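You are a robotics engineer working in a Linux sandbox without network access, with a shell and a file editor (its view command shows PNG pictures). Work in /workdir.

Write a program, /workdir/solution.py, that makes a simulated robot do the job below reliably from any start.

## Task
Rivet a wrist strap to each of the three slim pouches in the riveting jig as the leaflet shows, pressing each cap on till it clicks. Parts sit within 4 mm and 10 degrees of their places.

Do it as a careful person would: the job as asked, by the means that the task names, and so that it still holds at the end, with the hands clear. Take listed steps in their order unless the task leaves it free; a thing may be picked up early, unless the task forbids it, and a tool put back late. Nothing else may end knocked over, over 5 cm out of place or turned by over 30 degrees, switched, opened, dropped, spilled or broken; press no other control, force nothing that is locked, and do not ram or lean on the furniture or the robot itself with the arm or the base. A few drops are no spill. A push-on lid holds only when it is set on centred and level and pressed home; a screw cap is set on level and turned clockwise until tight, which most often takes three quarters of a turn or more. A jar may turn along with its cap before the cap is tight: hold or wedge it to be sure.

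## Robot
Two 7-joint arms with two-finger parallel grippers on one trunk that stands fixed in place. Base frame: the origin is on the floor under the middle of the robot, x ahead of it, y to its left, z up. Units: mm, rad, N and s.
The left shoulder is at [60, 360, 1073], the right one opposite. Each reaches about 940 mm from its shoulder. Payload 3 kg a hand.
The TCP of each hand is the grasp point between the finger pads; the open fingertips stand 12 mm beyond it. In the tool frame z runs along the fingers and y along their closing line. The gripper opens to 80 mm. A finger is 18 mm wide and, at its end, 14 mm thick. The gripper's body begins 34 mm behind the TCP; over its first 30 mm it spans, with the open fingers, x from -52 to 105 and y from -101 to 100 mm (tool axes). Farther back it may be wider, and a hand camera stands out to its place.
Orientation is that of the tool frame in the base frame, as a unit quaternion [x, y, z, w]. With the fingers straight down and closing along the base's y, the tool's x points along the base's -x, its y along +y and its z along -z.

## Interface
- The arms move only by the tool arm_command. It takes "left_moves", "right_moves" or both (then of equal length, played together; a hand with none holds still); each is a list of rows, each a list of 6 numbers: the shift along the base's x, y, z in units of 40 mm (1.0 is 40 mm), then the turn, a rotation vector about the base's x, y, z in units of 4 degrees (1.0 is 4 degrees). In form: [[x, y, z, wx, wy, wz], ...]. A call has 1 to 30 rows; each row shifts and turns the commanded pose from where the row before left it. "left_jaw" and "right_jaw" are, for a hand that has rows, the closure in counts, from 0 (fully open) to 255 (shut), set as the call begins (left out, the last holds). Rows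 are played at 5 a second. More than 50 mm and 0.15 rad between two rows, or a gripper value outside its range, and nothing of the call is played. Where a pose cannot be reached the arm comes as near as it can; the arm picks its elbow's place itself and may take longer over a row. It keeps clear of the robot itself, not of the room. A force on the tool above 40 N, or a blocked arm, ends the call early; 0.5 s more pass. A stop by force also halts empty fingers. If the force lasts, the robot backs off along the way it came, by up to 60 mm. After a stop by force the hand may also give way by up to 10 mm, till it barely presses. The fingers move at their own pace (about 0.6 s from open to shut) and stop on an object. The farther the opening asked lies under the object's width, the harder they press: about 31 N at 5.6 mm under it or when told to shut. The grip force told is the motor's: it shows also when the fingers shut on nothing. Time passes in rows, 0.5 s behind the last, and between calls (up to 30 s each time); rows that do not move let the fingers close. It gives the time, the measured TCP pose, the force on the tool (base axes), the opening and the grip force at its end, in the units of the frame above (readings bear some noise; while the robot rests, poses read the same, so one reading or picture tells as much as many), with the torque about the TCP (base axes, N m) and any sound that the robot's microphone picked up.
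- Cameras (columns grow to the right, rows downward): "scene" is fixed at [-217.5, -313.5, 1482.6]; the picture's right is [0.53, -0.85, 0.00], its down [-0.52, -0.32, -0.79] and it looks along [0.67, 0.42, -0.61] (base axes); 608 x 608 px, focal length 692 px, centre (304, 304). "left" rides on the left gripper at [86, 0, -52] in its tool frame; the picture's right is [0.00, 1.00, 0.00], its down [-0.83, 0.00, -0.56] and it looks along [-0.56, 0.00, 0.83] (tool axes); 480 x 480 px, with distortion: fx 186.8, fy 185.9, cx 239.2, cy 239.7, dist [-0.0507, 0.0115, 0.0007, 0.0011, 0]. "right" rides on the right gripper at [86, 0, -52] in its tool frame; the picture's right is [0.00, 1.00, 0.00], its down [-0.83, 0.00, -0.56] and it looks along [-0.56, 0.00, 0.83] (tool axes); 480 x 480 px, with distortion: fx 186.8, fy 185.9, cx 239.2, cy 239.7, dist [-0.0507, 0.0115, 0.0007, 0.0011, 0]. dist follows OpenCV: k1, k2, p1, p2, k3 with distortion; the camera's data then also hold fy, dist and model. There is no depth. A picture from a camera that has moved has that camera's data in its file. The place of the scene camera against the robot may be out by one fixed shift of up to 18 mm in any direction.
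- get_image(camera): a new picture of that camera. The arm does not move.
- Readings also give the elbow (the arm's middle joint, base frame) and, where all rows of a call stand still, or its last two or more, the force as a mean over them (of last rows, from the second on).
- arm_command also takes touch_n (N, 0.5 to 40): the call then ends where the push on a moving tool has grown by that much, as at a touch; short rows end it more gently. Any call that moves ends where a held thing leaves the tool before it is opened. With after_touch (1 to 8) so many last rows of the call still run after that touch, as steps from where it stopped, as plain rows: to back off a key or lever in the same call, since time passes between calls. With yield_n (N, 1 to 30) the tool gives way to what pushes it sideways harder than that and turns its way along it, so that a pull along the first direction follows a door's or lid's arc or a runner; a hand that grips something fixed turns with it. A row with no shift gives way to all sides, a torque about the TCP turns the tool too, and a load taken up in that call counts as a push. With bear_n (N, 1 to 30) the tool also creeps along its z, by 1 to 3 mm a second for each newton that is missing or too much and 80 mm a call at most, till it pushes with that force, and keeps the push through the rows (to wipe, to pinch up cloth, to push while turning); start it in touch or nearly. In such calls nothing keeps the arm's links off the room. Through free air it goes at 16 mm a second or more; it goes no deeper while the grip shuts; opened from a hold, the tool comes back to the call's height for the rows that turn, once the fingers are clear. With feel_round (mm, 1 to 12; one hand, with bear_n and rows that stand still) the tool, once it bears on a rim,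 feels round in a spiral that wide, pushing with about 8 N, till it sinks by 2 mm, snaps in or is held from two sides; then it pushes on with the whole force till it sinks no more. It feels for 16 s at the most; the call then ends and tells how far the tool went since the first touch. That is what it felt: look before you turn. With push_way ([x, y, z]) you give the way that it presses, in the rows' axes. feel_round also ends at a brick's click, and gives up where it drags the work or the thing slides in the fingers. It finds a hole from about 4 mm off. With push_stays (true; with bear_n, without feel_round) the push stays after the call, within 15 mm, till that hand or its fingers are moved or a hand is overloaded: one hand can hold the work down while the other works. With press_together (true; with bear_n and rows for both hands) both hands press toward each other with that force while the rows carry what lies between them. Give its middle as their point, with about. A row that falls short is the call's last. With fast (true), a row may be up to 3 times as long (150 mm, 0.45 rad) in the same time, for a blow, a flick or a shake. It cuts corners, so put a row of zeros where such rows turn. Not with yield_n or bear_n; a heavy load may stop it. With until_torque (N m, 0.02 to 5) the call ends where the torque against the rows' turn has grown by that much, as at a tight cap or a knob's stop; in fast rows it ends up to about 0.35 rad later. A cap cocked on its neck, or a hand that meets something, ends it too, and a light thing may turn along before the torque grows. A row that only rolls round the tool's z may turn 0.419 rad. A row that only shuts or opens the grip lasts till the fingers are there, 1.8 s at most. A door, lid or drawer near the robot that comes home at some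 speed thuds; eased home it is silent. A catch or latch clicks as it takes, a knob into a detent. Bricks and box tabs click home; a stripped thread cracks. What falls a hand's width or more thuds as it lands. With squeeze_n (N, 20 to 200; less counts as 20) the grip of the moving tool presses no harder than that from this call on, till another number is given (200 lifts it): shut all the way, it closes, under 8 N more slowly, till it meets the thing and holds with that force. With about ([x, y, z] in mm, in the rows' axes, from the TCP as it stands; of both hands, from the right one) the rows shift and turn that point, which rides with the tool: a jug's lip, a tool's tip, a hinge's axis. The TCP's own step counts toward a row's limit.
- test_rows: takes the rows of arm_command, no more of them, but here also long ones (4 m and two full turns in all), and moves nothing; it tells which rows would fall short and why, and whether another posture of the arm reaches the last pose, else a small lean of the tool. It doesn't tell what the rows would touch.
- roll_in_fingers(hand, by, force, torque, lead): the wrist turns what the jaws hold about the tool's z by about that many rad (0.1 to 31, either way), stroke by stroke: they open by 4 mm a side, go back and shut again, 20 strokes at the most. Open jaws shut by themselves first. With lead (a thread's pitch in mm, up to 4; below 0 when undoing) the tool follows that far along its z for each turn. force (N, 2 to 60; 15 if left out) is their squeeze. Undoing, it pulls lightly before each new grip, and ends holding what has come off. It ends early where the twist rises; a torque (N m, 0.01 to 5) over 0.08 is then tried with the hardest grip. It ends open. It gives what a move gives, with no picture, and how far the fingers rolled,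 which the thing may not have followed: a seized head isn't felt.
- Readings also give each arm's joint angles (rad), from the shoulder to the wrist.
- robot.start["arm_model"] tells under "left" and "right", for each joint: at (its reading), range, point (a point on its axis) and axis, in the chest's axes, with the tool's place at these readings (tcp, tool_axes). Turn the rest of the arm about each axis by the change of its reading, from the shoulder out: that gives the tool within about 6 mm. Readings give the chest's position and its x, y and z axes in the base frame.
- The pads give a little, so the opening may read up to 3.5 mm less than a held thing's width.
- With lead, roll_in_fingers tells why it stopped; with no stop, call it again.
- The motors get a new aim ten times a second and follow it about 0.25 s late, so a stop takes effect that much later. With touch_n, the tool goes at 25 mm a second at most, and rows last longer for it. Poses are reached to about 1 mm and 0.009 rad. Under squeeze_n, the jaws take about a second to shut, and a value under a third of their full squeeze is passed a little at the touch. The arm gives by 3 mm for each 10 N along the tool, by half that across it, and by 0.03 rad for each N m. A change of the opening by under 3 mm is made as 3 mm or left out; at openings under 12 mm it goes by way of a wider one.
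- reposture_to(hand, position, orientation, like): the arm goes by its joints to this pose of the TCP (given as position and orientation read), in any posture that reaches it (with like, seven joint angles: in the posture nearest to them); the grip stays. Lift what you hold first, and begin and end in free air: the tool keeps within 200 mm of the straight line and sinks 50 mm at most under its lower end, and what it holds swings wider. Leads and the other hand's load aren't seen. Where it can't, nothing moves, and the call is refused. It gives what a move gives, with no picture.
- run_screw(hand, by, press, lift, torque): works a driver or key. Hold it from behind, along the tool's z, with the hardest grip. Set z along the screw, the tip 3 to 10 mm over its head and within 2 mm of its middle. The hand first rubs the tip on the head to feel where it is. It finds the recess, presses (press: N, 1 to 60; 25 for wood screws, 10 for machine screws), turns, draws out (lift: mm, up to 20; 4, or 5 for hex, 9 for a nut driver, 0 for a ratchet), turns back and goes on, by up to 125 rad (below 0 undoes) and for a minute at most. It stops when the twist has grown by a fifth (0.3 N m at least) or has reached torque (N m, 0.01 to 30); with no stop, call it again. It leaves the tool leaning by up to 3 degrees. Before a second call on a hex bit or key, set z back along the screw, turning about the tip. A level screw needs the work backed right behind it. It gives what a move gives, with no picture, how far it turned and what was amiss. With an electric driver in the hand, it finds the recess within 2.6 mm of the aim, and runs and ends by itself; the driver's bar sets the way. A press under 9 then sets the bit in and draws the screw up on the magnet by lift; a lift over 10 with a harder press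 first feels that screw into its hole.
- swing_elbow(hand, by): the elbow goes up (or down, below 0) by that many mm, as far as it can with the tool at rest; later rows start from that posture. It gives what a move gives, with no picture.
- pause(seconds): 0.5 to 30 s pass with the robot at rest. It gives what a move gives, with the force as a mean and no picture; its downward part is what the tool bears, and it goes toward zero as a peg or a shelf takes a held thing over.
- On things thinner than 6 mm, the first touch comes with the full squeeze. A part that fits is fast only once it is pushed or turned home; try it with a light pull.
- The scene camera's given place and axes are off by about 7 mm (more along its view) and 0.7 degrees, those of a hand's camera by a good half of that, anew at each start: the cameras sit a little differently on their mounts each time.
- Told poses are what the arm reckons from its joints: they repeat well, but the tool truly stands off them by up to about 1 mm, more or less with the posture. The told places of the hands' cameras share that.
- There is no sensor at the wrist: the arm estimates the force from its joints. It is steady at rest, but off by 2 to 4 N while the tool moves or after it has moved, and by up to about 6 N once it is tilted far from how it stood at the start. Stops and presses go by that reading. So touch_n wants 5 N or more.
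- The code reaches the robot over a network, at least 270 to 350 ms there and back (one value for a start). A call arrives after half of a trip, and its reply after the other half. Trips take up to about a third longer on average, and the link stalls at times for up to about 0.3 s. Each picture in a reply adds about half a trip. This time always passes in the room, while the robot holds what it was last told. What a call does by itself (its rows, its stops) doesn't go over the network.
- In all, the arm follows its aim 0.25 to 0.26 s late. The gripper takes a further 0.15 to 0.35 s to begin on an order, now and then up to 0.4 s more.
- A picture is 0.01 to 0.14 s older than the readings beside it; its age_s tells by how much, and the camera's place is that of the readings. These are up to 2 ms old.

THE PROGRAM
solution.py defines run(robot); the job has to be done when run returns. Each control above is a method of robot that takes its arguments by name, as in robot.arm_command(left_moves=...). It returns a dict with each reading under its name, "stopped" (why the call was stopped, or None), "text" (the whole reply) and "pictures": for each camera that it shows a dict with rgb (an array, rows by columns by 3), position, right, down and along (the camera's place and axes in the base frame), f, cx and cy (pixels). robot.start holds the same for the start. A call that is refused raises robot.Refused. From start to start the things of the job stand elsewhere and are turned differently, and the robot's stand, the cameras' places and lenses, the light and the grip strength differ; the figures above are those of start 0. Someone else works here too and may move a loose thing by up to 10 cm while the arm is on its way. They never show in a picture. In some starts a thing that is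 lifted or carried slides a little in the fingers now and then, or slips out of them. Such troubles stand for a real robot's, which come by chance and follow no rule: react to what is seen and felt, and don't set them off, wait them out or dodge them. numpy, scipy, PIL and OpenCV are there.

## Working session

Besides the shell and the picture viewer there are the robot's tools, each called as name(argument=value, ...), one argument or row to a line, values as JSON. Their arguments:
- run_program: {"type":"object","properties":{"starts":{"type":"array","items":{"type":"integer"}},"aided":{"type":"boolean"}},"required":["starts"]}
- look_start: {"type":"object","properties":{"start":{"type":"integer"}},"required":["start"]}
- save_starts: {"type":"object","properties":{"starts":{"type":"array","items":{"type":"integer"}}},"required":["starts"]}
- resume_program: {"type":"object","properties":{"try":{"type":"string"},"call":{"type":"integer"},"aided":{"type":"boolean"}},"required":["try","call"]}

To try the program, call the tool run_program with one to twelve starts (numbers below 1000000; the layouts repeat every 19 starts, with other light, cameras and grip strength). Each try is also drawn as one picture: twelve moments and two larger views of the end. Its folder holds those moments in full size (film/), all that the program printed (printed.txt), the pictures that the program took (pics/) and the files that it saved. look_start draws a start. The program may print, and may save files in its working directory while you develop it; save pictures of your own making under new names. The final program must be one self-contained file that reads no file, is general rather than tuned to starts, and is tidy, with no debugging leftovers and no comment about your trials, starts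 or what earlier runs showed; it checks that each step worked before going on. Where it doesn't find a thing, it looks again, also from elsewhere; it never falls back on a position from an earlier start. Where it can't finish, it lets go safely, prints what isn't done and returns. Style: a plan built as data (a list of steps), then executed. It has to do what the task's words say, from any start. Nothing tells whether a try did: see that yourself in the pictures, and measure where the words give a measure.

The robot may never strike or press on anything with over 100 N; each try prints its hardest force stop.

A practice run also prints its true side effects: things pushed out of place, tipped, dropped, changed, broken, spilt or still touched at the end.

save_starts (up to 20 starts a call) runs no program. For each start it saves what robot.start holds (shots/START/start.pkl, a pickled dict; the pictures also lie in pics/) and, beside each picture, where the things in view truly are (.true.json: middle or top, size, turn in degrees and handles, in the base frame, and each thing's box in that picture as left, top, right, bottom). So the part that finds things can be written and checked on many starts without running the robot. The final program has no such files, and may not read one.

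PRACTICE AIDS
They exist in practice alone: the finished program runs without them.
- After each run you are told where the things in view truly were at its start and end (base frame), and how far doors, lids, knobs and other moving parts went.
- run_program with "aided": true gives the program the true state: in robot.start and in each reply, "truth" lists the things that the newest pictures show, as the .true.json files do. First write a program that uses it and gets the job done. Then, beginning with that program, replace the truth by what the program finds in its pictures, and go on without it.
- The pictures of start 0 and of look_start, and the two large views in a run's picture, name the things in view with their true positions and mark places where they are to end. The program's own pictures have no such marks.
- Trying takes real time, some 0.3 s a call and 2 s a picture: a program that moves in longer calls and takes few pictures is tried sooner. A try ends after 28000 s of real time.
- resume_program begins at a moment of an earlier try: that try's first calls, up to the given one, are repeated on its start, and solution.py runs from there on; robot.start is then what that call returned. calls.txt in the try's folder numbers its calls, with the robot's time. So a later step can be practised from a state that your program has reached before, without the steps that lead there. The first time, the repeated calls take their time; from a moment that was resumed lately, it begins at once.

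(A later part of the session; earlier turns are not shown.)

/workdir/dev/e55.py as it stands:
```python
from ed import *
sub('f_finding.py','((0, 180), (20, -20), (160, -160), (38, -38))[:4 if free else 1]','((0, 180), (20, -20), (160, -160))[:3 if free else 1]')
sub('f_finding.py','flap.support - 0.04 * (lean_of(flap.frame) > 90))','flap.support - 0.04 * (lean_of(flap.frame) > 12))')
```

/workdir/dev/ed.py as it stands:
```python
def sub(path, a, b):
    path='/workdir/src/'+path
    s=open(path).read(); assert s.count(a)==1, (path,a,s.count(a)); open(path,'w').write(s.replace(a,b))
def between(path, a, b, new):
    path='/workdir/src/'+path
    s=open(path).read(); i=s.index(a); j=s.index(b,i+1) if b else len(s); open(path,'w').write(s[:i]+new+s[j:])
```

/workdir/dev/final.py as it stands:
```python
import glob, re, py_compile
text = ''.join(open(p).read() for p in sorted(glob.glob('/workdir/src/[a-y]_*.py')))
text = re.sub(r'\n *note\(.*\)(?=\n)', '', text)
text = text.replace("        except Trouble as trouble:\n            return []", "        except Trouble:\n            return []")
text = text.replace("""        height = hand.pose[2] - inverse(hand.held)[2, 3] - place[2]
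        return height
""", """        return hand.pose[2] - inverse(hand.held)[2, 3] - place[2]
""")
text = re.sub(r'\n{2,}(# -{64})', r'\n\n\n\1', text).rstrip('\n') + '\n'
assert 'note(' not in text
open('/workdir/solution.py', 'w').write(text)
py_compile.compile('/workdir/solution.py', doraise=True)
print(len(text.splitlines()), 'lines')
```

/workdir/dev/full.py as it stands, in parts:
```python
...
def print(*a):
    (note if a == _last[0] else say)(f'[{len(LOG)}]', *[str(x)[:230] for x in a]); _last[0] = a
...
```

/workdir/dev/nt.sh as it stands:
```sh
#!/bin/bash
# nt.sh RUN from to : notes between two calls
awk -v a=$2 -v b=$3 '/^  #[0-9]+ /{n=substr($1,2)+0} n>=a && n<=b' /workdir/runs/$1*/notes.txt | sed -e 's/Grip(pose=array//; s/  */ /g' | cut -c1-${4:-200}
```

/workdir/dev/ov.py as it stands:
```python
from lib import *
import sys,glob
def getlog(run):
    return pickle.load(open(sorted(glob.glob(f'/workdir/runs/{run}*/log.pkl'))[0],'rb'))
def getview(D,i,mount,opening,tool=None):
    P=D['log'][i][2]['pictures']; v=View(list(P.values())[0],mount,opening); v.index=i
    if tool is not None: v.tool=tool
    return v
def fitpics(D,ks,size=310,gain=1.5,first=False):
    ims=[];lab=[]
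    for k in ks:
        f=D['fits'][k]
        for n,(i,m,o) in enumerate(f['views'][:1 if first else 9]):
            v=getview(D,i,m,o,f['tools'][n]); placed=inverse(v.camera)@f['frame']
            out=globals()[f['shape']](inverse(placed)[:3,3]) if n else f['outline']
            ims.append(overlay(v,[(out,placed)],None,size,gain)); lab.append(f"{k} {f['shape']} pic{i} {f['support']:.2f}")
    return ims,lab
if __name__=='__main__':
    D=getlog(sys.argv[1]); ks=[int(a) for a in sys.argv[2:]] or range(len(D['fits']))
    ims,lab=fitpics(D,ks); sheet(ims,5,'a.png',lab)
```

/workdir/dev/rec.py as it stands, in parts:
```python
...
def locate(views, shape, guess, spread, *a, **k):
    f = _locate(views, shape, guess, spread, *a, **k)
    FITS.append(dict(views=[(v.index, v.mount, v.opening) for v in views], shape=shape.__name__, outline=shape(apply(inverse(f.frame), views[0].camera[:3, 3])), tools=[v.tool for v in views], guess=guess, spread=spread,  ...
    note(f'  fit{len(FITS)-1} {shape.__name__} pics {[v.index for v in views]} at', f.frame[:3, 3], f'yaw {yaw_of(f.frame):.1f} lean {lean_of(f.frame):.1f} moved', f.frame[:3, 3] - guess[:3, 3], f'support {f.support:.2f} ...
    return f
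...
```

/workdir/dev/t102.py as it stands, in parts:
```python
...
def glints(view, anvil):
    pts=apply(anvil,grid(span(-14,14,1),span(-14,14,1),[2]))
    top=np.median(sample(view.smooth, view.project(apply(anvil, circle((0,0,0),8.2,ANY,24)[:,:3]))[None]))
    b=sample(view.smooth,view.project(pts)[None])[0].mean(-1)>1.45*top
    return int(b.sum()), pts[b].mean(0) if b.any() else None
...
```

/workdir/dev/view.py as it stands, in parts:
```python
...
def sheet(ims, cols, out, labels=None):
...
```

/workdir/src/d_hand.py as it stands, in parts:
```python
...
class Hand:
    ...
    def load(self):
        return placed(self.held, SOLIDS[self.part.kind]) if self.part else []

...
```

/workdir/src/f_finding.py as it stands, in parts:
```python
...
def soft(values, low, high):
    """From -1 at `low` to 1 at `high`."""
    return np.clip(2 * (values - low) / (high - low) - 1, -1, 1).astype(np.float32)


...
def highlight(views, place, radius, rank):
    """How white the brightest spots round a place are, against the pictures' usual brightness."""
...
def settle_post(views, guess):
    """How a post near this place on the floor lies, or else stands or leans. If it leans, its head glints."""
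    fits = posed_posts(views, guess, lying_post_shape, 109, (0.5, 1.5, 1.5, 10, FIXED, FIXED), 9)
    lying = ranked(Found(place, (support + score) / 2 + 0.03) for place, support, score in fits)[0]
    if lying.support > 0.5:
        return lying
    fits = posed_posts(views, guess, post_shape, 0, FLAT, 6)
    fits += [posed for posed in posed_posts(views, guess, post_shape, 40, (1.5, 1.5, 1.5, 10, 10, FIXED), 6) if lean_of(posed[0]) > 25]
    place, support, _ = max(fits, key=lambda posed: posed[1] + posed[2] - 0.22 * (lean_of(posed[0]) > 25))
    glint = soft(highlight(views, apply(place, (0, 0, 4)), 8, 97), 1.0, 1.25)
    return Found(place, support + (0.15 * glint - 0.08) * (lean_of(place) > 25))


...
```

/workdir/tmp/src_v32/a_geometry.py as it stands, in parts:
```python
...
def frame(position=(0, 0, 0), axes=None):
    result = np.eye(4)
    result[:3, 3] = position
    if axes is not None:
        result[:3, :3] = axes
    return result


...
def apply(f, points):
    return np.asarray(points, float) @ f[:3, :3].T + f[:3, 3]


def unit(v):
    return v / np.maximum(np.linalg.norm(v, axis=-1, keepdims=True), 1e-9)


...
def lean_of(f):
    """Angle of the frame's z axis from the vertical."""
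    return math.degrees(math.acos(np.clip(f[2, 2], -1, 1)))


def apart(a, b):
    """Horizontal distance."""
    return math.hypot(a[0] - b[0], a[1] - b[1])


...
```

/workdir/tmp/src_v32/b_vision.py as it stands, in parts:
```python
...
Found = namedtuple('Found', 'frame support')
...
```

```bash
cd /workdir/dev && python - <<'E'
from ov import *
rows=pickle.load(open('/workdir/tmp/postrows.pkl','rb'))
print(np.sort([np.median(r[7]) for r in rows if r[0] in('up','lean')])[:12])
print(sorted([(r[4],round(float(np.median(r[7])),2),r[5]) for r in rows if r[0]=='none'])[-16:])
# hover fits of lying posts with both shapes
import os
out=[]
for p in sorted(glob.glob('/workdir/runs/03[2478]_*')):
    try: D=pickle.load(open(p+'/log.pkl','rb'))
    except Exception: continue
    for f in D['fits']:
        if f['shape']=='post_shape' and len(f['views'])==1 and lean_of(f['guess'])>100 and f['spread'][0]==0.7:
            i,m,o=f['views'][0]; v=getview(D,i,m,o,f['tools'][0])
            ts=[t for t in D['log'][i][2].get('truth') or [] if 'post' in t['name'] and 'size' in t and t['tilt']>70]
            c=apply(f['guess'],(0,0,7.5)); t=min(ts,key=lambda t:apart(t['centre'],c),default=None)
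            if t is None or apart(t['centre'],c)>6: continue
            row=[]
            for g in (Found(f['guess'],0),locate([v],post_shape,f['guess'],f['spread']),locate([v],lying_post_shape,f['guess'],f['spread'])):
                e=apply(g.frame,(0,0,7.5))-t['centre']; ax=unit(g.frame[:2,2])
                row+=[g.support,e[:2]@ax,e[0]*ax[1]-e[1]*ax[0]]
            out.append(row)
out=np.array(out); np.set_printoptions(precision=2,suppress=True,linewidth=200)
print(len(out)); print(np.percentile(out,[0,10,50,90,100],axis=0)); print(out.std(0))
E
```

```text
[0.87 0.88 0.89 0.9  0.93 0.93 0.93 0.94 0.95 0.95 0.95 0.95]
[(np.float32(0.35), 2.06, 0), (np.float32(0.36), 1.01, 44), (np.float32(0.37), 0.56, 0), (np.float32(0.38), 0.71, 0), (np.float32(0.39), 0.79, 0), (np.float32(0.41), 0.47, 0), (np.float32(0.41), 0.84, 0), (np.float32(0.45), 0.69, 0), (np.float32(0.45), 0.85, 0), (np.float32(0.46), 0.39, 0), (np.float32(0.46), 0.66, 0), (np.float32(0.46), 0.71, 0), (np.float32(0.48), 2.2, 0), (np.float32(0.49), 0.88, 34), (np.float32(0.5), 0.96, 0), (np.float32(0.52), 0.75, 0)]
44
[[ 0.   -0.8  -1.23  0.49 -0.92 -1.11  0.27 -1.63 -1.31]
 [ 0.   -0.59 -0.91  0.59 -0.58 -0.63  0.46 -1.26 -0.88]
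 [ 0.    0.02  0.02  0.75  0.12  0.02  0.63 -0.17  0.02]
 [ 0.    0.71  0.63  0.86  0.9   0.72  0.82  0.31  0.71]
 [ 0.    1.39  1.71  0.96  1.46  1.27  0.87  1.    1.12]]
[0.   0.52 0.66 0.11 0.56 0.56 0.13 0.6  0.62]
```

```bash
cd /workdir/dev && python - <<'E'
from ed import *
sub('f_finding.py', '''    glint = soft(highlight(views, apply(place, (0, 0, 4)), 8, 97), 1.0, 1.25)
    return Found(place, support + (0.15 * glint - 0.08) * (lean_of(place) > 25))
''', '''    glint = highlight(views, apply(place, (0, 0, 4)), 8, 97)
    return Found(place, support + (0.15 * soft(glint, 1.0, 1.25) - 0.08 if lean_of(place) > 25 else -0.1 * (glint < 0.8)))
''')
sub('f_finding.py', 'or else stands or leans. If it leans, its head glints.', 'or else stands or leans. It is never dark, and glints if it leans.')
E
cd .. && dev/nt.sh 038_start74 70 180 130 | grep -E "^(examined|grip|==|\[|glance)"; dev/nt.sh 038_start74 70 78 170; echo; dev/nt.sh 038_start36 70 180 130 | grep -E "^(examined|grip|==|\[|glance)";  dev/nt.sh 038_start36 73 78 170; dev/nt.sh 038_start119 99 106 170
```

```text
[76] set a post into the middle anvil: the post slipped out of the fingers
== set a post into the middle anvil (call 76)
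examined post [345.74 -14.11 740. ] -> [342.3 -14.79 746.14] 165 109 -0.01154463
examined post [ 496.14 -145.65 764.5 ] -> [ 487.72 -150.95 755.09] -90 109 0.27620637
examined post [616.19 322.73 740. ] -> [623.29 317.48 745.6 ] 0 109 0.4700335
examined post [530.42 412.46 740. ] -> [526.27 403.53 748.11] -105 109 0.13835788
examined post [554.25 468.04 762. ] -> [548.42 473.92 762. ] 0 0 0.35304826
examined post [ 508.29 -192.11 764.5 ] -> [ 518.83 -190.21 758.1 ] 0 109 0.3079352
examined post [345.74 -15.61 740. ] -> [344.43 -15.44 740. ] 0 0 0.06026238
examined post [ 368.7 -165.54 740. ] -> [ 370.64 -165.63 740. ] 0 0 0.23929094
examined post [403.76 625.07 740. ] -> [402.48 624.47 740. ] 0 0 0.068935744
grip post [483.68 89.08 750. ] left ([488.38, 90.79, 767. , 20. , 0. ]), opening=20, width=3.4, grade=0)
 #71 t=143.6 r [561.9, -273.1, 756.9] F [-1.8, 0.1, 0.0] w 19.8 {'touch_n': 8} 
 #72 t=145.6 r [561.8, -273.1, 757.0] F [-2.0, 0.2, 0.1] w 3.2 {'right_jaw': 255} 
 #73 t=147.1 r [561.8, -273.2, 796.9] F [-1.3, 0.7, -0.8] w 3.2 
 #74 t=152.1 r [482.8, 122.1, 797.1] F [-1.1, -0.2, 0.5] w 0.0 stopped in row 21 (right hand): the held thing left the tool; the commanded pose is now the measured one 
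 #75 t=153.5 r [482.7, 122.2, 797.3] F [-1.4, 0.1, 0.6] w 0.0 
[76] set a post into the middle anvil: the post slipped out of the fingers
== set a post into the middle anvil (call 76)
 #76 t=157.8 r [329.5, -558.8, 998.7] F [-2.1, 1.2, 0.1] w 0.0 
 #77 t=160.6 l [453.6, 182.5, 857.3] F [1.0, -0.2, -1.0] w 79.9 {'left_jaw': 0} 

[78] set a post into the middle anvil: the post slipped out of the fingers
== set a post into the middle anvil (call 78)
examined post [480.27 -20.03 740.29] -> [474.76 -19.35 747.06] -180 109 0.82411146
grip post [474.76 -19.35 747.07] right ([478.37, -19.25, 756.03, 181.59, -28. ]), opening=24, width=11.0, grade=1)
[99] set a post into the middle anvil: the post slipped out of the fingers
== set a post into the middle anvil (call 99)
grip post [460.71 -15.54 740.29] right ([465.71, -15.54, 757.29, 0. , 0. ]), opening=20, width=3.4, grade=0)
examined post [460.71 -15.54 740.29] -> [465.6 -11.65 740.29] 0 0 0.03967646
[115] set a post into the middle anvil: a post was no longer where it had been
== set a post into the right anvil (call 115)
grip post [513.02 -28.6 740.29] right ([518.02, -28.6 , 757.29, 0. , 0. ]), opening=20, width=3.4, grade=0)
== set a post into the middle anvil (call 136)
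grip post [565.23 -46.49 747.06] right ([566.08, -32.33, 753.26, 56.56, 0. ]), opening=21.0, width=3.4, grade=2.3)
examined post [417.91 -32.79 740.29] -> [414.95 -37.05 746.67] -135 109 0.7464572
grip post [414.95 -37.05 747.06] right ([418.04, -33.77, 756.1 , 46.78, 45. ]), opening=24, width=11.0, grade=1)
examined post [432.9 -23.4 740.29] -> [427.16 -24.54 740.29] 0 0 0.73477125
grip post [427.16 -24.54 740.29] right ([432.16, -24.54, 757.29, 0. , 0. ]), opening=20, width=3.4, grade=0)
 #73 t=147.2 r [561.8, -272.1, 757.5] F [-1.0, 0.3, 1.0] w 19.8 {'touch_n': 8} 
 #74 t=149.2 r [561.7, -272.2, 757.5] F [-1.1, 0.4, 1.0] w 3.4 {'right_jaw': 255} 
 #75 t=150.8 r [561.8, -271.9, 797.2] F [-0.2, -1.3, 0.9] w 3.4 
 #76 t=154.6 r [504.1, 14.4, 796.9] F [0.2, -1.5, 1.5] w 0.0 stopped in row 16 (right hand): the held thing left the tool; the commanded pose is now the measured one 
 #77 t=156.0 r [504.2, 14.4, 796.9] F [0.6, -1.2, 1.4] w 0.0 
[78] set a post into the middle anvil: the post slipped out of the fingers
== set a post into the middle anvil (call 78)
 #78 t=157.6 r [474.8, 74.6, 857.9] F [0.4, -0.4, 0.3] w 79.6 {'right_jaw': 0} 
 #99 t=198.8 r [467.2, -82.1, 755.5] F [-0.8, 0.3, 0.5] w 24.0 {'touch_n': 8} 
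 #100 t=200.9 r [467.1, -82.1, 755.5] F [-0.8, 0.3, 0.7] w 10.5 {'right_jaw': 255} 
 #101 t=202.5 r [466.8, -82.2, 795.4] F [1.6, -1.9, -0.3] w 10.5 
 #102 t=208.0 r [475.8, -72.8, 780.7] F [-1.3, -0.2, -0.3] w 10.5 
 #103 t=209.9 r [475.8, -73.6, 772.2] F [-1.3, 0.7, 1.2] w 0.0 {'touch_n': 6} stopped in row 6 (right hand): the held thing left the tool; the commanded pose is now the m
 #104 t=211.4 r [475.6, -73.4, 771.9] F [-1.1, -0.2, 1.1] w 0.0 
[105] set a post into the right anvil: the post slipped out of the fingers
== set a post into the right anvil (call 105)
 #105 t=213.1 r [475.8, -73.6, 794.8] F [-0.9, 0.7, -0.7] w 80.0 {'right_jaw': 0} 
 #106 t=214.8 r [461.9, -12.9, 857.7] F [1.0, -0.4, -0.5] w 80.0 {'right_jaw': 0} 
```

```bash
cd /workdir && python dev/final.py && cp solution.py tmp/final_v39.py && python -m pyflakes solution.py 2>/dev/null | head
```

```text
2083 lines
```

run_program(
  starts=[136,137,138,139,140,141,142,143,144,145,146,147],
)

```text
start 136: the program ran to its end; ended at 596 s after 328 calls; force stops 0; side effects: none; picture: runs/039_start136/film.png
truly, at the start (base frame, mm): rivet post middle [623.0, -243.0, 747.0], turned 28.0 degrees; slim pouch middle [389.0, 336.0, 751.0], turned 169.0 degrees; short strap tab middle [434.0, -140.0, 763.0], turned -180.0 degrees; rivet post middle [277.0, -197.0, 747.0], turned -164.0 degrees; slim pouch middle [536.0, 443.0, 751.0], turned 165.0 degrees; short strap tab middle [434.0, -190.0, 763.0], turned -180.0 degrees; rivet post middle [482.0, -65.0, 747.0], turned -164.0 degrees; slim pouch middle [449.0, 597.0, 751.0], turned -164.0 degrees; short strap tab middle [434.0, -240.0, 763.0], turned -180.0 degrees; rivet cap middle [552.0, -140.0, 763.0],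 turned -90.0 degrees; rivet cap middle [552.0, -190.0, 763.0], turned -90.0 degrees; rivet cap middle [552.0, -240.0, 763.0], turned -90.0 degrees; strap leaflet middle [634.0, 115.0, 888.0], turned -90.0 degrees; riveting jig middle [465.0, 115.0, 754.0], turned -90.0 degrees; short wrist strap middle [344.0, -140.0, 751.0]; rivet board middle [490.0, -190.0, 751.0], turned -90.0 degrees
truly, at the end (base frame, mm): rivet post middle [420.0, 20.0, 764.0], turned 15.0 degrees; slim pouch middle [483.0, 221.0, 761.0], turned 180.0 degrees; rivet post middle [420.0, 115.0, 764.0], turned -166.0 degrees; slim pouch middle [483.0, 125.0, 761.0], turned 179.0 degrees; slim pouch middle [483.0, 31.0, 761.0], turned 180.0 degrees; short strap tab middle [398.0, 20.0, 765.0], turned -179.0 degrees; rivet cap middle [420.0, 211.0, 770.0], turned -90.0 degrees; rivet cap middle [420.0, 115.0, 770.0], turned -84.0 degrees; rivet cap middle [420.0, 20.0, 770.0], turned -89.0 degrees; short wrist strap middle [308.0, 211.0, 752.0]
All three straps are riveted.

start 137: the program ran to its end; ended at 698 s after 362 calls; force stops 0; side effects: none; picture: runs/039_start137/film.png
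truly, at the start (base frame, mm): rivet post middle [381.0, -365.0, 747.0], turned 15.0 degrees; slim pouch middle [427.0, 288.0, 751.0], turned 172.0 degrees; short strap tab middle [375.0, -200.0, 763.0], turned -175.0 degrees; rivet post middle [443.0, -122.0, 747.0], turned -104.0 degrees; slim pouch middle [589.0, 402.0, 751.0], turned 171.0 degrees; short strap tab middle [379.0, -250.0, 763.0], turned -175.0 degrees; rivet post middle [543.0, -179.0, 744.0], turned 109.0 degrees; slim pouch middle [354.0, 504.0, 751.0], turned 176.0 degrees; short strap tab middle [384.0, -300.0, 763.0], turned -175.0 degrees; rivet cap middle [493.0, -189.0, 763.0], turned -85.0 degrees; rivet cap middle [497.0, -239.0, 763.0], turned -85.0 degrees; rivet cap middle [502.0, -289.0, 763.0], turned -85.0 degrees; strap leaflet middle [635.0, 65.0, 888.0], turned -90.0 degrees; riveting jig middle [465.0, 65.0, 754.0], turned -90.0 degrees; rivet board middle [435.0, -245.0, 751.0], turned -85.0 degrees; short wrist strap middle [295.0, -308.0, 751.0]
truly, at the end (base frame, mm): rivet post middle [420.0, 65.0, 764.0], turned 14.0 degrees; slim pouch middle [483.0, 170.0, 761.0], turned 180.0 degrees; slim pouch middle [482.0, 75.0, 761.0], turned 179.0 degrees; short strap tab middle [397.0, 65.0, 765.0], turned -179.0 degrees; rivet post middle [420.0, -30.0, 764.0], turned 74.0 degrees; slim pouch middle [483.0, -20.0, 761.0], turned 179.0 degrees; short strap tab middle [398.0, -30.0, 765.0], turned -180.0 degrees; rivet cap middle [420.0, 160.0, 770.0], turned -84.0 degrees; rivet cap middle [420.0, 65.0, 770.0], turned -85.0 degrees; rivet cap middle [420.0, -30.0, 770.0], turned -85.0 degrees; rivet board middle [435.0, -245.0, 751.0], turned -85.0 degrees
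lay a pouch over the middle post: the pouch does not go into its place
All three straps are riveted.

start 138: the program ran to its end; ended at 603 s after 323 calls; force stops 0; side effects: none; picture: runs/039_start138/film.png
truly, at the start (base frame, mm): rivet post middle [565.0, -326.0, 747.0], turned -68.0 degrees; slim pouch middle [482.0, 323.0, 751.0], turned 180.0 degrees; short strap tab middle [415.0, -150.0, 763.0], turned 177.0 degrees; rivet post middle [519.0, -103.0, 744.0], turned -49.0 degrees; slim pouch middle [593.0, 452.0, 751.0], turned -174.0 degrees; short strap tab middle [413.0, -200.0, 763.0], turned 177.0 degrees; rivet post middle [306.0, -24.0, 747.0], turned -64.0 degrees; slim pouch middle [559.0, 586.0, 751.0], turned -74.0 degrees; short strap tab middle [410.0, -250.0, 763.0], turned 177.0 degrees; rivet cap middle [533.0, -155.0, 763.0], turned -93.0 degrees; rivet cap middle [531.0, -205.0, 763.0], turned -93.0 degrees; rivet cap middle [529.0, -255.0, 763.0], turned -93.0 degrees; strap leaflet middle [634.0, 115.0, 888.0], turned -90.0 degrees; riveting jig middle [465.0, 115.0, 754.0], turned -90.0 degrees; rivet board middle [469.0, -202.0, 751.0], turned -93.0 degrees; short wrist strap middle [321.0, -246.0, 751.0]
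truly, at the end (base frame, mm): rivet post middle [420.0, 115.0, 764.0], turned -69.0 degrees; slim pouch middle [483.0, 220.0, 761.0], turned 179.0 degrees; short strap tab middle [398.0, 210.0, 765.0], turned -180.0 degrees; rivet post middle [420.0, 20.0, 764.0], turned -76.0 degrees; slim pouch middle [483.0, 125.0, 761.0], turned 180.0 degrees; short strap tab middle [398.0, 115.0, 765.0], turned 180.0 degrees; slim pouch middle [483.0, 30.0, 761.0], turned 180.0 degrees; short strap tab middle [398.0, 19.0, 765.0], turned -180.0 degrees; rivet cap middle [420.0, 210.0, 770.0], turned -91.0 degrees; rivet cap middle [420.0, 115.0, 770.0], turned -92.0 degrees; rivet cap middle [420.0, 20.0, 770.0], turned -94.0 degrees; short wrist strap middle [309.0, 209.0, 752.0]
lay a pouch over the middle post: a pouch was no longer where it had been
All three straps are riveted.

start 139: the program ran to its end; ended at 599 s after 308 calls; force stops 0; side effects: none; picture: runs/039_start139/film.png
truly, at the start (base frame, mm): rivet post middle [709.0, -77.0, 747.0], turned 76.0 degrees; slim pouch middle [453.0, 379.0, 751.0], turned -167.0 degrees; short strap tab middle [484.0, -90.0, 763.0], turned 180.0 degrees; rivet post middle [506.0, -267.0, 747.0], turned 166.0 degrees; slim pouch middle [447.0, 494.0, 751.0], turned -170.0 degrees; short strap tab middle [484.0, -140.0, 763.0], turned 180.0 degrees; rivet post middle [549.0, -261.0, 747.0], turned 176.0 degrees; slim pouch middle [435.0, 616.0, 751.0], turned -27.0 degrees; short strap tab middle [484.0, -190.0, 763.0], turned 180.0 degrees; rivet cap middle [602.0, -90.0, 763.0], turned -90.0 degrees; rivet cap middle [602.0, -140.0, 763.0], turned -90.0 degrees; rivet cap middle [602.0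, -190.0, 763.0], turned -90.0 degrees; strap leaflet middle [685.0, 165.0, 888.0], turned -90.0 degrees; riveting jig middle [515.0, 165.0, 754.0], turned -90.0 degrees; short wrist strap middle [394.0, -90.0, 751.0]; rivet board middle [540.0, -140.0, 751.0], turned -90.0 degrees
truly, at the end (base frame, mm): slim pouch middle [533.0, 271.0, 761.0], turned -180.0 degrees; short strap tab middle [448.0, 260.0, 765.0], turned 180.0 degrees; rivet post middle [470.0, 165.0, 764.0], turned 166.0 degrees; slim pouch middle [533.0, 175.0, 761.0], turned 180.0 degrees; short strap tab middle [448.0, 165.0, 765.0], turned -179.0 degrees; slim pouch middle [533.0, 80.0, 761.0], turned 179.0 degrees; short strap tab middle [448.0, 70.0, 765.0], turned -179.0 degrees; rivet cap middle [470.0, 260.0, 770.0], turned -90.0 degrees; short wrist strap middle [359.0, 260.0, 752.0]
All three straps are riveted.

start 140: the program ran to its end; ended at 593 s after 318 calls; force stops 0; side effects: none; picture: runs/039_start140/film.png
truly, at the start (base frame, mm): rivet post middle [592.0, -141.0, 747.0], turned 173.0 degrees; slim pouch middle [504.0, 277.0, 751.0], turned -175.0 degrees; short strap tab middle [491.0, -219.0, 763.0], turned 178.0 degrees; rivet post middle [533.0, -121.0, 747.0], turned 120.0 degrees; slim pouch middle [427.0, 499.0, 751.0], turned 111.0 degrees; short strap tab middle [489.0, -269.0, 763.0], turned 178.0 degrees; rivet post middle [572.0, -245.0, 756.0], turned -145.0 degrees; slim pouch middle [640.0, 518.0, 751.0], turned 151.0 degrees; short strap tab middle [487.0, -319.0, 763.0], turned 178.0 degrees; rivet cap middle [609.0, -223.0, 763.0], turned -92.0 degrees; rivet cap middle [607.0, -273.0, 763.0], turned -92.0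 degrees; rivet cap middle [606.0, -323.0, 763.0], turned -92.0 degrees; strap leaflet middle [685.0, 65.0, 888.0], turned -90.0 degrees; riveting jig middle [515.0, 65.0, 754.0], turned -90.0 degrees; rivet board middle [545.0, -271.0, 751.0], turned -92.0 degrees; short wrist strap middle [398.0, -316.0, 751.0]
truly, at the end (base frame, mm): rivet post middle [470.0, -29.0, 764.0], turned 136.0 degrees; slim pouch middle [533.0, 171.0, 761.0], turned 179.0 degrees; slim pouch middle [533.0, -19.0, 761.0], turned 179.0 degrees; rivet post middle [470.0, 65.0, 764.0], turned -133.0 degrees; slim pouch middle [533.0, 76.0, 761.0], turned 179.0 degrees; rivet cap middle [470.0, 160.0, 770.0], turned -91.0 degrees; rivet cap middle [470.0, 65.0, 770.0], turned -92.0 degrees; rivet board middle [545.0, -271.0, 751.0], turned -92.0 degrees
lay a pouch over the middle post: the pouch does not go into its place
All three straps are riveted.

start 141: the program ran to its end; ended at 586 s after 298 calls; force stops 0; side effects: none; picture: runs/039_start141/film.png
truly, at the start (base frame, mm): rivet post middle [442.0, -13.0, 747.0], turned 3.0 degrees; slim pouch middle [484.0, 379.0, 751.0], turned -180.0 degrees; short strap tab middle [398.0, -93.0, 763.0], turned -177.0 degrees; rivet post middle [473.0, -282.0, 747.0], turned 48.0 degrees; slim pouch middle [497.0, 509.0, 751.0], turned 33.0 degrees; short strap tab middle [401.0, -143.0, 763.0], turned -177.0 degrees; rivet post middle [584.0, -129.0, 747.0], turned -141.0 degrees; slim pouch middle [476.0, 663.0, 751.0], turned -161.0 degrees; short strap tab middle [403.0, -193.0, 763.0], turned -177.0 degrees; rivet cap middle [517.0, -88.0, 763.0], turned -87.0 degrees; rivet cap middle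 [519.0, -138.0, 763.0], turned -87.0 degrees; rivet cap middle [521.0, -188.0, 763.0], turned -87.0 degrees; strap leaflet middle [635.0, 165.0, 888.0], turned -90.0 degrees; riveting jig middle [465.0, 165.0, 754.0], turned -90.0 degrees; rivet board middle [457.0, -141.0, 751.0], turned -87.0 degrees; short wrist strap middle [314.0, -197.0, 751.0]
truly, at the end (base frame, mm): slim pouch middle [483.0, 271.0, 761.0], turned -180.0 degrees; short strap tab middle [398.0, 260.0, 765.0], turned -180.0 degrees; slim pouch middle [483.0, 176.0, 761.0], turned 179.0 degrees; short strap tab middle [398.0, 165.0, 765.0], turned -180.0 degrees; rivet post middle [420.0, 165.0, 764.0], turned -166.0 degrees; slim pouch middle [483.0, 80.0, 761.0], turned 179.0 degrees; short strap tab middle [398.0, 70.0, 765.0], turned -179.0 degrees; rivet cap middle [420.0, 260.0, 770.0], turned -87.0 degrees; rivet cap middle [420.0, 165.0, 770.0], turned -87.0 degrees; rivet cap middle [420.0, 70.0, 770.0], turned -68.0 degrees; short wrist strap middle [309.0, 259.0, 752.0]
All three straps are riveted.

start 142: the program ran to its end; ended at 582 s after 302 calls; force stops 0; side effects: none; picture: runs/039_start142/film.png
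truly, at the start (base frame, mm): rivet post middle [446.0, 125.0, 747.0], turned 178.0 degrees; slim pouch middle [623.0, 353.0, 751.0], turned -169.0 degrees; short strap tab middle [507.0, -112.0, 763.0], turned 174.0 degrees; rivet post middle [693.0, -265.0, 747.0], turned 60.0 degrees; slim pouch middle [717.0, 494.0, 751.0], turned 102.0 degrees; short strap tab middle [502.0, -161.0, 763.0], turned 174.0 degrees; rivet post middle [809.0, -138.0, 747.0], turned 49.0 degrees; slim pouch middle [528.0, 519.0, 751.0], turned -109.0 degrees; short strap tab middle [497.0, -211.0, 763.0], turned 174.0 degrees; rivet cap middle [625.0, -123.0, 763.0], turned -96.0 degrees; rivet cap middle [620.0, -173.0, 763.0], turned -96.0 degrees; rivet cap middle [615.0, -223.0, 763.0], turned -96.0 degrees; strap leaflet middle [784.0, 115.0, 888.0], turned -90.0 degrees; riveting jig middle [615.0, 115.0, 754.0], turned -90.0 degrees; rivet board middle [558.0, -167.0, 751.0], turned -96.0 degrees; short wrist strap middle [408.0, -202.0, 749.0]
truly, at the end (base frame, mm): slim pouch middle [633.0, 220.0, 761.0], turned 180.0 degrees; short strap tab middle [548.0, 211.0, 765.0], turned 179.0 degrees; rivet post middle [570.0, 116.0, 764.0], turned 58.0 degrees; slim pouch middle [633.0, 30.0, 761.0], turned 179.0 degrees; short strap tab middle [548.0, 115.0, 765.0], turned -180.0 degrees; slim pouch middle [633.0, 126.0, 761.0], turned 179.0 degrees; short strap tab middle [548.0, 20.0, 765.0], turned -180.0 degrees; rivet cap middle [570.0, 210.0, 770.0], turned -95.0 degrees; rivet cap middle [570.0, 116.0, 770.0], turned -97.0 degrees; rivet cap middle [570.0, 20.0, 770.0], turned -96.0 degrees; short wrist strap middle [458.0, 211.0, 752.0]
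All three straps are riveted.

start 143: the program ran to its end; ended at 747 s after 396 calls; force stops 0; side effects: none; picture: runs/039_start143/film.png
truly, at the start (base frame, mm): rivet post middle [417.0, -228.0, 747.0], turned 27.0 degrees; slim pouch middle [489.0, 389.0, 751.0], turned -4.0 degrees; short strap tab middle [571.0, -119.0, 763.0], turned 168.0 degrees; rivet post middle [550.0, -16.0, 747.0], turned 148.0 degrees; slim pouch middle [477.0, 511.0, 751.0], turned -167.0 degrees; short strap tab middle [560.0, -168.0, 763.0], turned 168.0 degrees; rivet post middle [712.0, -163.0, 756.0], turned -92.0 degrees; slim pouch middle [679.0, 549.0, 751.0], turned 69.0 degrees; short strap tab middle [549.0, -217.0, 763.0], turned 168.0 degrees; rivet cap middle [686.0, -144.0, 763.0], turned -102.0 degrees; rivet cap middle [676.0, -193.0, 763.0], turned -102.0 degrees; rivet cap middle [665.0, -242.0, 763.0], turned -102.0 degrees; short wrist strap middle [462.0, -198.0, 751.0]; strap leaflet middle [734.0, 165.0, 888.0], turned -90.0 degrees; rivet board middle [615.0, -180.0, 751.0], turned -102.0 degrees; short wrist strap middle [473.0, -149.0, 751.0]
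truly, at the end (base frame, mm): slim pouch middle [583.0, 271.0, 761.0], turned 180.0 degrees; short strap tab middle [498.0, 260.0, 765.0], turned -180.0 degrees; slim pouch middle [583.0, 177.0, 761.0], turned -179.0 degrees; short strap tab middle [498.0, 165.0, 765.0], turned -179.0 degrees; rivet post middle [520.0, 165.0, 764.0], turned -71.0 degrees; slim pouch middle [583.0, 80.0, 761.0], turned 179.0 degrees; short strap tab middle [497.0, 70.0, 765.0], turned 180.0 degrees; rivet cap middle [520.0, 261.0, 770.0], turned -108.0 degrees; rivet cap middle [520.0, 70.0, 770.0], turned -96.0 degrees; short wrist strap middle [408.0, 260.0, 752.0]
lay a pouch over the right post: the pouch does not go into its place
All three straps are riveted.

start 144: the program ran to its end; ended at 802 s after 428 calls; force stops 0; side effects: none; picture: runs/039_start144/film.png
truly, at the start (base frame, mm): rivet post middle [453.0, -121.0, 756.0], turned 152.0 degrees; slim pouch middle [481.0, 342.0, 751.0], turned -167.0 degrees; short strap tab middle [362.0, -158.0, 763.0], turned -174.0 degrees; rivet post middle [530.0, -150.0, 744.0], turned 115.0 degrees; slim pouch middle [641.0, 444.0, 751.0], turned -174.0 degrees; short strap tab middle [367.0, -208.0, 763.0], turned -174.0 degrees; rivet post middle [582.0, -78.0, 747.0], turned -61.0 degrees; slim pouch middle [577.0, 576.0, 751.0], turned 52.0 degrees; short strap tab middle [372.0, -257.0, 763.0], turned -174.0 degrees; rivet cap middle [480.0, -146.0, 763.0], turned -84.0 degrees; rivet cap middle [485.0, -196.0, 763.0], turned -84.0 degrees; rivet cap middle [490.0, -246.0, 763.0], turned -84.0 degrees; strap leaflet middle [684.0, 115.0, 888.0], turned -90.0 degrees; riveting jig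 middle [515.0, 115.0, 754.0], turned -90.0 degrees; rivet board middle [423.0, -202.0, 751.0], turned -84.0 degrees; short wrist strap middle [285.0, -266.0, 744.0]
truly, at the end (base frame, mm): slim pouch middle [533.0, 220.0, 761.0], turned 179.0 degrees; short strap tab middle [448.0, 211.0, 765.0], turned -180.0 degrees; rivet post middle [470.0, 20.0, 764.0], turned 79.0 degrees; slim pouch middle [533.0, 30.0, 761.0], turned 179.0 degrees; short strap tab middle [448.0, 116.0, 765.0], turned 180.0 degrees; rivet post middle [470.0, 115.0, 764.0], turned -105.0 degrees; slim pouch middle [533.0, 125.0, 761.0], turned 179.0 degrees; short strap tab middle [448.0, 20.0, 765.0], turned -180.0 degrees; short wrist strap middle [359.0, 210.0, 752.0]; rivet board middle [423.0, -201.0, 751.0], turned -84.0 degrees
lay a pouch over the left post: the left arm did not arrive (stopped in row 3 (left hand): the force on the tool changed by as much as was asked; the commanded pose now lies on the row's line, as far along as the tool got)
set a cap on the middle post: the cap slipped out of the fingers
All three straps are riveted.

start 145: the program ran to its end; ended at 501 s after 268 calls; force stops 0; side effects: none; picture: runs/039_start145/film.png
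truly, at the start (base frame, mm): rivet post middle [557.0, -193.0, 747.0], turned 4.0 degrees; slim pouch middle [528.0, 446.0, 751.0], turned -176.0 degrees; short strap tab middle [404.0, -29.0, 763.0], turned -163.0 degrees; rivet post middle [410.0, -229.0, 747.0], turned 139.0 degrees; slim pouch middle [533.0, 548.0, 751.0], turned -164.0 degrees; short strap tab middle [419.0, -77.0, 763.0], turned -163.0 degrees; rivet post middle [460.0, 6.0, 756.0], turned 159.0 degrees; slim pouch middle [593.0, 691.0, 751.0], turned -139.0 degrees; short strap tab middle [434.0, -124.0, 763.0], turned -163.0 degrees; rivet cap middle [518.0, 6.0, 763.0], turned -73.0 degrees; rivet cap middle [532.0, -42.0, 763.0], turned -73.0 degrees; rivet cap middle [547.0, -90.0, 763.0], turned -73.0 degrees; strap leaflet middle [685.0, 215.0, 888.0], turned -90.0 degrees; riveting jig middle [515.0, 215.0, 754.0], turned -90.0 degrees; rivet board middle [473.0, -60.0, 751.0], turned -73.0 degrees; short wrist strap middle [348.0, -151.0, 751.0]
truly, at the end (base frame, mm): slim pouch middle [533.0, 320.0, 761.0], turned 179.0 degrees; short strap tab middle [448.0, 310.0, 765.0], turned 180.0 degrees; slim pouch middle [533.0, 225.0, 761.0], turned 179.0 degrees; short strap tab middle [448.0, 215.0, 765.0], turned -179.0 degrees; slim pouch middle [533.0, 130.0, 761.0], turned 180.0 degrees; short strap tab middle [448.0, 120.0, 765.0], turned -180.0 degrees; rivet cap middle [470.0, 310.0, 770.0], turned -72.0 degrees; rivet cap middle [470.0, 215.0, 770.0], turned -71.0 degrees; rivet cap middle [470.0, 120.0, 770.0], turned -68.0 degrees; short wrist strap middle [359.0, 310.0, 752.0]; short wrist strap middle [359.0, 214.0, 752.0]
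All three straps are riveted.

start 146: the program ran to its end; ended at 524 s after 275 calls; force stops 0; side effects: none; picture: runs/039_start146/film.png
truly, at the start (base frame, mm): rivet post middle [387.0, -340.0, 747.0], turned -50.0 degrees; slim pouch middle [481.0, 300.0, 751.0], turned -170.0 degrees; short strap tab middle [484.0, -190.0, 763.0], turned -180.0 degrees; rivet post middle [622.0, -383.0, 747.0], turned 11.0 degrees; slim pouch middle [496.0, 404.0, 751.0], turned 171.0 degrees; short strap tab middle [484.0, -240.0, 763.0], turned -180.0 degrees; rivet post middle [346.0, 45.0, 747.0], turned 59.0 degrees; slim pouch middle [628.0, 534.0, 751.0], turned -10.0 degrees; short strap tab middle [484.0, -290.0, 763.0], turned -180.0 degrees; rivet cap middle [602.0, -190.0, 763.0], turned -90.0 degrees; rivet cap middle [602.0, -240.0, 763.0], turned -90.0 degrees; rivet cap middle [602.0, -290.0, 763.0], turned -90.0 degrees; strap leaflet middle [685.0, 65.0, 888.0], turned -90.0 degrees; riveting jig middle [515.0, 65.0, 754.0], turned -90.0 degrees; short wrist strap middle [394.0, -290.0, 751.0]; rivet board middle [540.0, -240.0, 751.0], turned -90.0 degrees
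truly, at the end (base frame, mm): rivet post middle [470.0, 65.0, 764.0], turned -47.0 degrees; slim pouch middle [533.0, 171.0, 761.0], turned 180.0 degrees; short strap tab middle [448.0, 160.0, 765.0], turned -179.0 degrees; rivet post middle [470.0, -30.0, 764.0], turned 15.0 degrees; slim pouch middle [533.0, 75.0, 761.0], turned 179.0 degrees; short strap tab middle [448.0, 65.0, 765.0], turned -180.0 degrees; slim pouch middle [533.0, -19.0, 761.0], turned 179.0 degrees; short strap tab middle [448.0, -30.0, 765.0], turned -180.0 degrees; rivet cap middle [470.0, 160.0, 770.0], turned -90.0 degrees; rivet cap middle [470.0, 65.0, 770.0], turned -90.0 degrees
All three straps are riveted.

start 147: the program ran to its end; ended at 586 s after 297 calls; force stops 0; side effects: none; picture: runs/039_start147/film.png
truly, at the start (base frame, mm): rivet post middle [646.0, -184.0, 747.0], turned -153.0 degrees; slim pouch middle [411.0, 338.0, 751.0], turned -170.0 degrees; short strap tab middle [389.0, -173.0, 763.0], turned 180.0 degrees; rivet post middle [478.0, -254.0, 756.0], turned 6.0 degrees; slim pouch middle [563.0, 436.0, 751.0], turned -4.0 degrees; short strap tab middle [389.0, -223.0, 763.0], turned 180.0 degrees; rivet post middle [611.0, -226.0, 747.0], turned 158.0 degrees; slim pouch middle [385.0, 611.0, 751.0], turned 18.0 degrees; short strap tab middle [389.0, -273.0, 763.0], turned 180.0 degrees; rivet cap middle [508.0, -174.0, 763.0], turned -90.0 degrees; rivet cap middle [507.0, -224.0, 763.0], turned -90.0 degrees; rivet cap middle [507.0, -274.0, 763.0], turned -90.0 degrees; strap leaflet middle [635.0, 115.0, 888.0], turned -90.0 degrees; riveting jig middle [465.0, 115.0, 754.0], turned -90.0 degrees; rivet board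 middle [445.0, -224.0, 751.0], turned -90.0 degrees; short wrist strap middle [299.0, -273.0, 751.0]
truly, at the end (base frame, mm): rivet post middle [420.0, 20.0, 764.0], turned -126.0 degrees; slim pouch middle [483.0, 220.0, 761.0], turned 179.0 degrees; short strap tab middle [398.0, 210.0, 765.0], turned -180.0 degrees; slim pouch middle [483.0, 125.0, 761.0], turned 179.0 degrees; short strap tab middle [398.0, 115.0, 765.0], turned 180.0 degrees; rivet post middle [420.0, 115.0, 764.0], turned 165.0 degrees; slim pouch middle [483.0, 30.0, 761.0], turned 179.0 degrees; short strap tab middle [398.0, 20.0, 765.0], turned -180.0 degrees; rivet cap middle [420.0, 210.0, 770.0], turned -90.0 degrees; rivet cap middle [420.0, 115.0, 770.0], turned -90.0 degrees; rivet cap middle [420.0, 20.0, 770.0], turned -90.0 degrees; short wrist strap middle [308.0, 210.0, 752.0]; rivet board middle [446.0, -224.0, 751.0], turned -90.0 degrees
All three straps are riveted.
```

```bash
cd /workdir && cmp solution.py tmp/final_v39.py && ls runs/039_start136 runs/039_start136/film && for s in $(seq 136 147); do echo -n "$s snaps: "; grep -c -i "snap" runs/039_start$s/calls.txt; done; head -c 600 runs/039_start136/calls.txt
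```

```text
runs/039_start136:
calls.txt
film
film.png
pics
printed.txt
solution.py

runs/039_start136/film:
00_0s.png
01_26s.png
02_65s.png
03_95s.png
04_118s.png
05_147s.png
06_194s.png
07_240s.png
08_302s.png
09_376s.png
10_492s.png
11_596s.png
136 snaps: 0
137 snaps: 0
138 snaps: 0
139 snaps: 0
140 snaps: 0
141 snaps: 0
142 snaps: 0
143 snaps: 0
144 snaps: 0
145 snaps: 0
146 snaps: 0
147 snaps: 0
1 3.9 s arm_command
2 6.5 s arm_command
3 9.2 s arm_command
4 9.5 s get_image
5 12.0 s arm_command
6 12.4 s get_image
7 14.7 s arm_command
8 15.0 s get_image
9 16.3 s arm_command
10 19.1 s arm_command
11 19.5 s get_image
12 25.6 s arm_command
13 25.9 s get_image
14 28.2 s arm_command
15 28.6 s get_image
16 31.8 s arm_command
17 32.2 s get_image
18 35.6 s arm_command
19 36.0 s get_image
20 40.6 s arm_command
21 41.1 s get_image
22 44.5 s arm_command
23 44.9 s get_image
24 49.5 s arm_command
25 49.9 s get_image
26 53.4 s arm_command
27 53.7 s get_image
28 58.5 s arm_command
29 62.4 s arm_command
```

View /workdir/runs/039_start144/film.png

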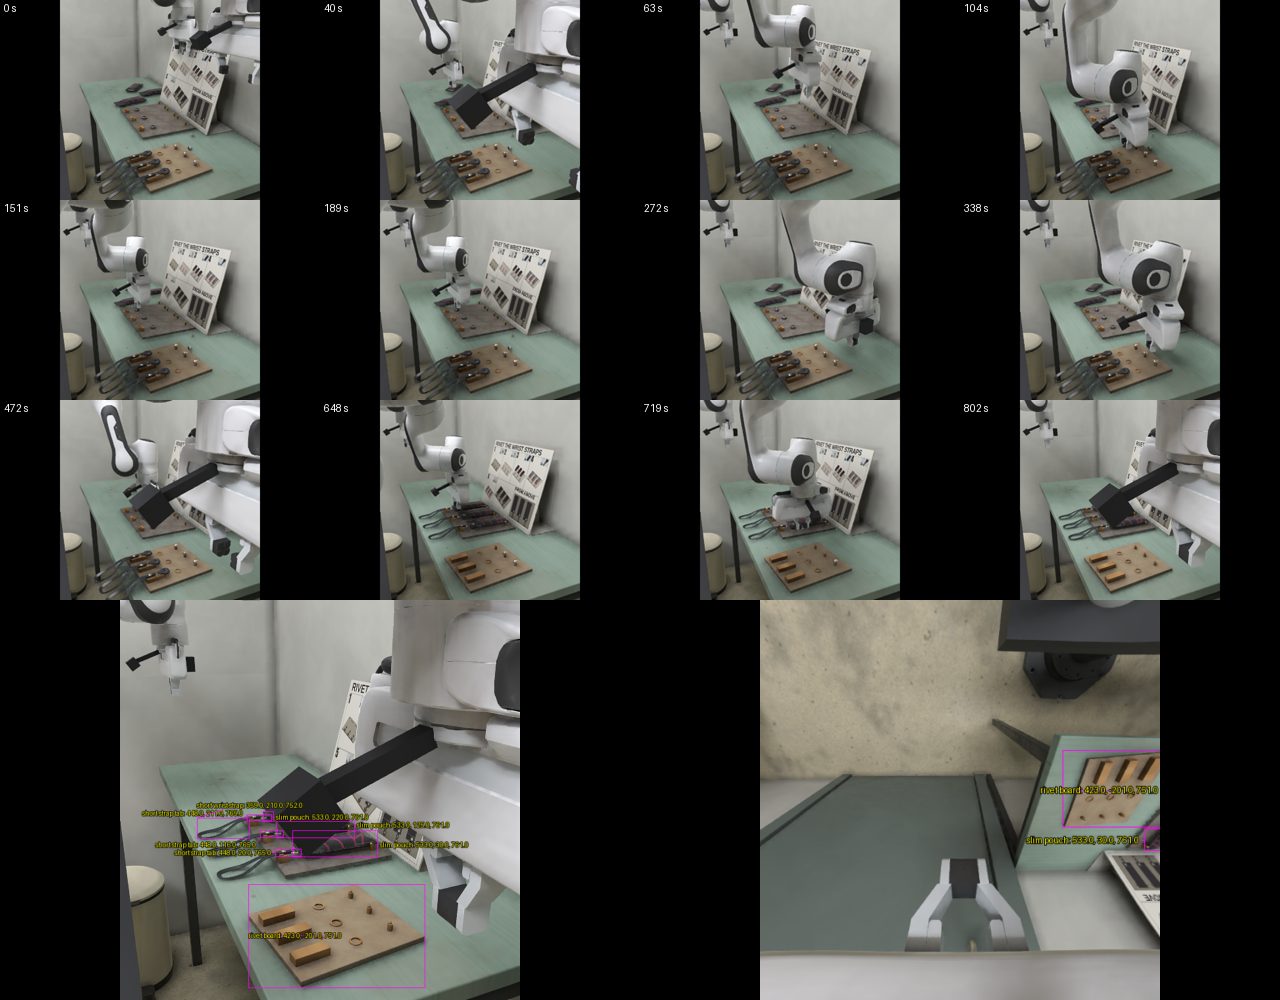

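```bash
cd /workdir && cat runs/03[569]_*/printed.txt | grep -v -E "^calls|riveted" | sed -E 's/^\[[0-9]+\] //; s/(left|middle|right)/X/g' | cut -c1-110 | sort | uniq -c | sort -rn | head -20
cd dev && python - <<'E'
from lib import *
import glob, json
from PIL import Image
ims=[];lab=[]
for s in range(136,148):
    d=f'/workdir/runs/039_start{s}'
    p=sorted(glob.glob(d+'/pics/*.png'))[-1]
    im=np.array(Image.open(p).convert('RGB'))
    ims.append(cv2.resize(im[60:400,70:410],(310,310))); lab.append(f'{s} '+p.split('/')[-1])
sheet(ims,6,'a.png',lab)
E
```

```text
      4 lay a pouch over the X post: the pouch does not go into its place
      3 lay a pouch over the X post: a pouch was no longer where it had been
      2 set a post into the X anvil: the post slipped out of the fingers
      2 set a post into the X anvil: the fingers did not get the post
      2 set a cap on the X post: the cap slipped out of the fingers
      2 lay a strap tab over the X post: the tab slipped out of the fingers
      1 set a post into the X anvil: no post can be got at
      1 lay a pouch over the X post: the pouch slipped out of the fingers
      1 lay a pouch over the X post: the X arm did not arrive (stopped in row 3 (X hand): the force on the tool change
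      1 calibrate the X camera: the X arm did not arrive (out of reach)
      1 Not done: set a post into the X anvil; lay a pouch over the X post; lay a strap tab over the X post; set a cap
      1 Not done: calibrate the X camera; find the posts, tabs and caps; set a post into the X anvil; set a post into 
```

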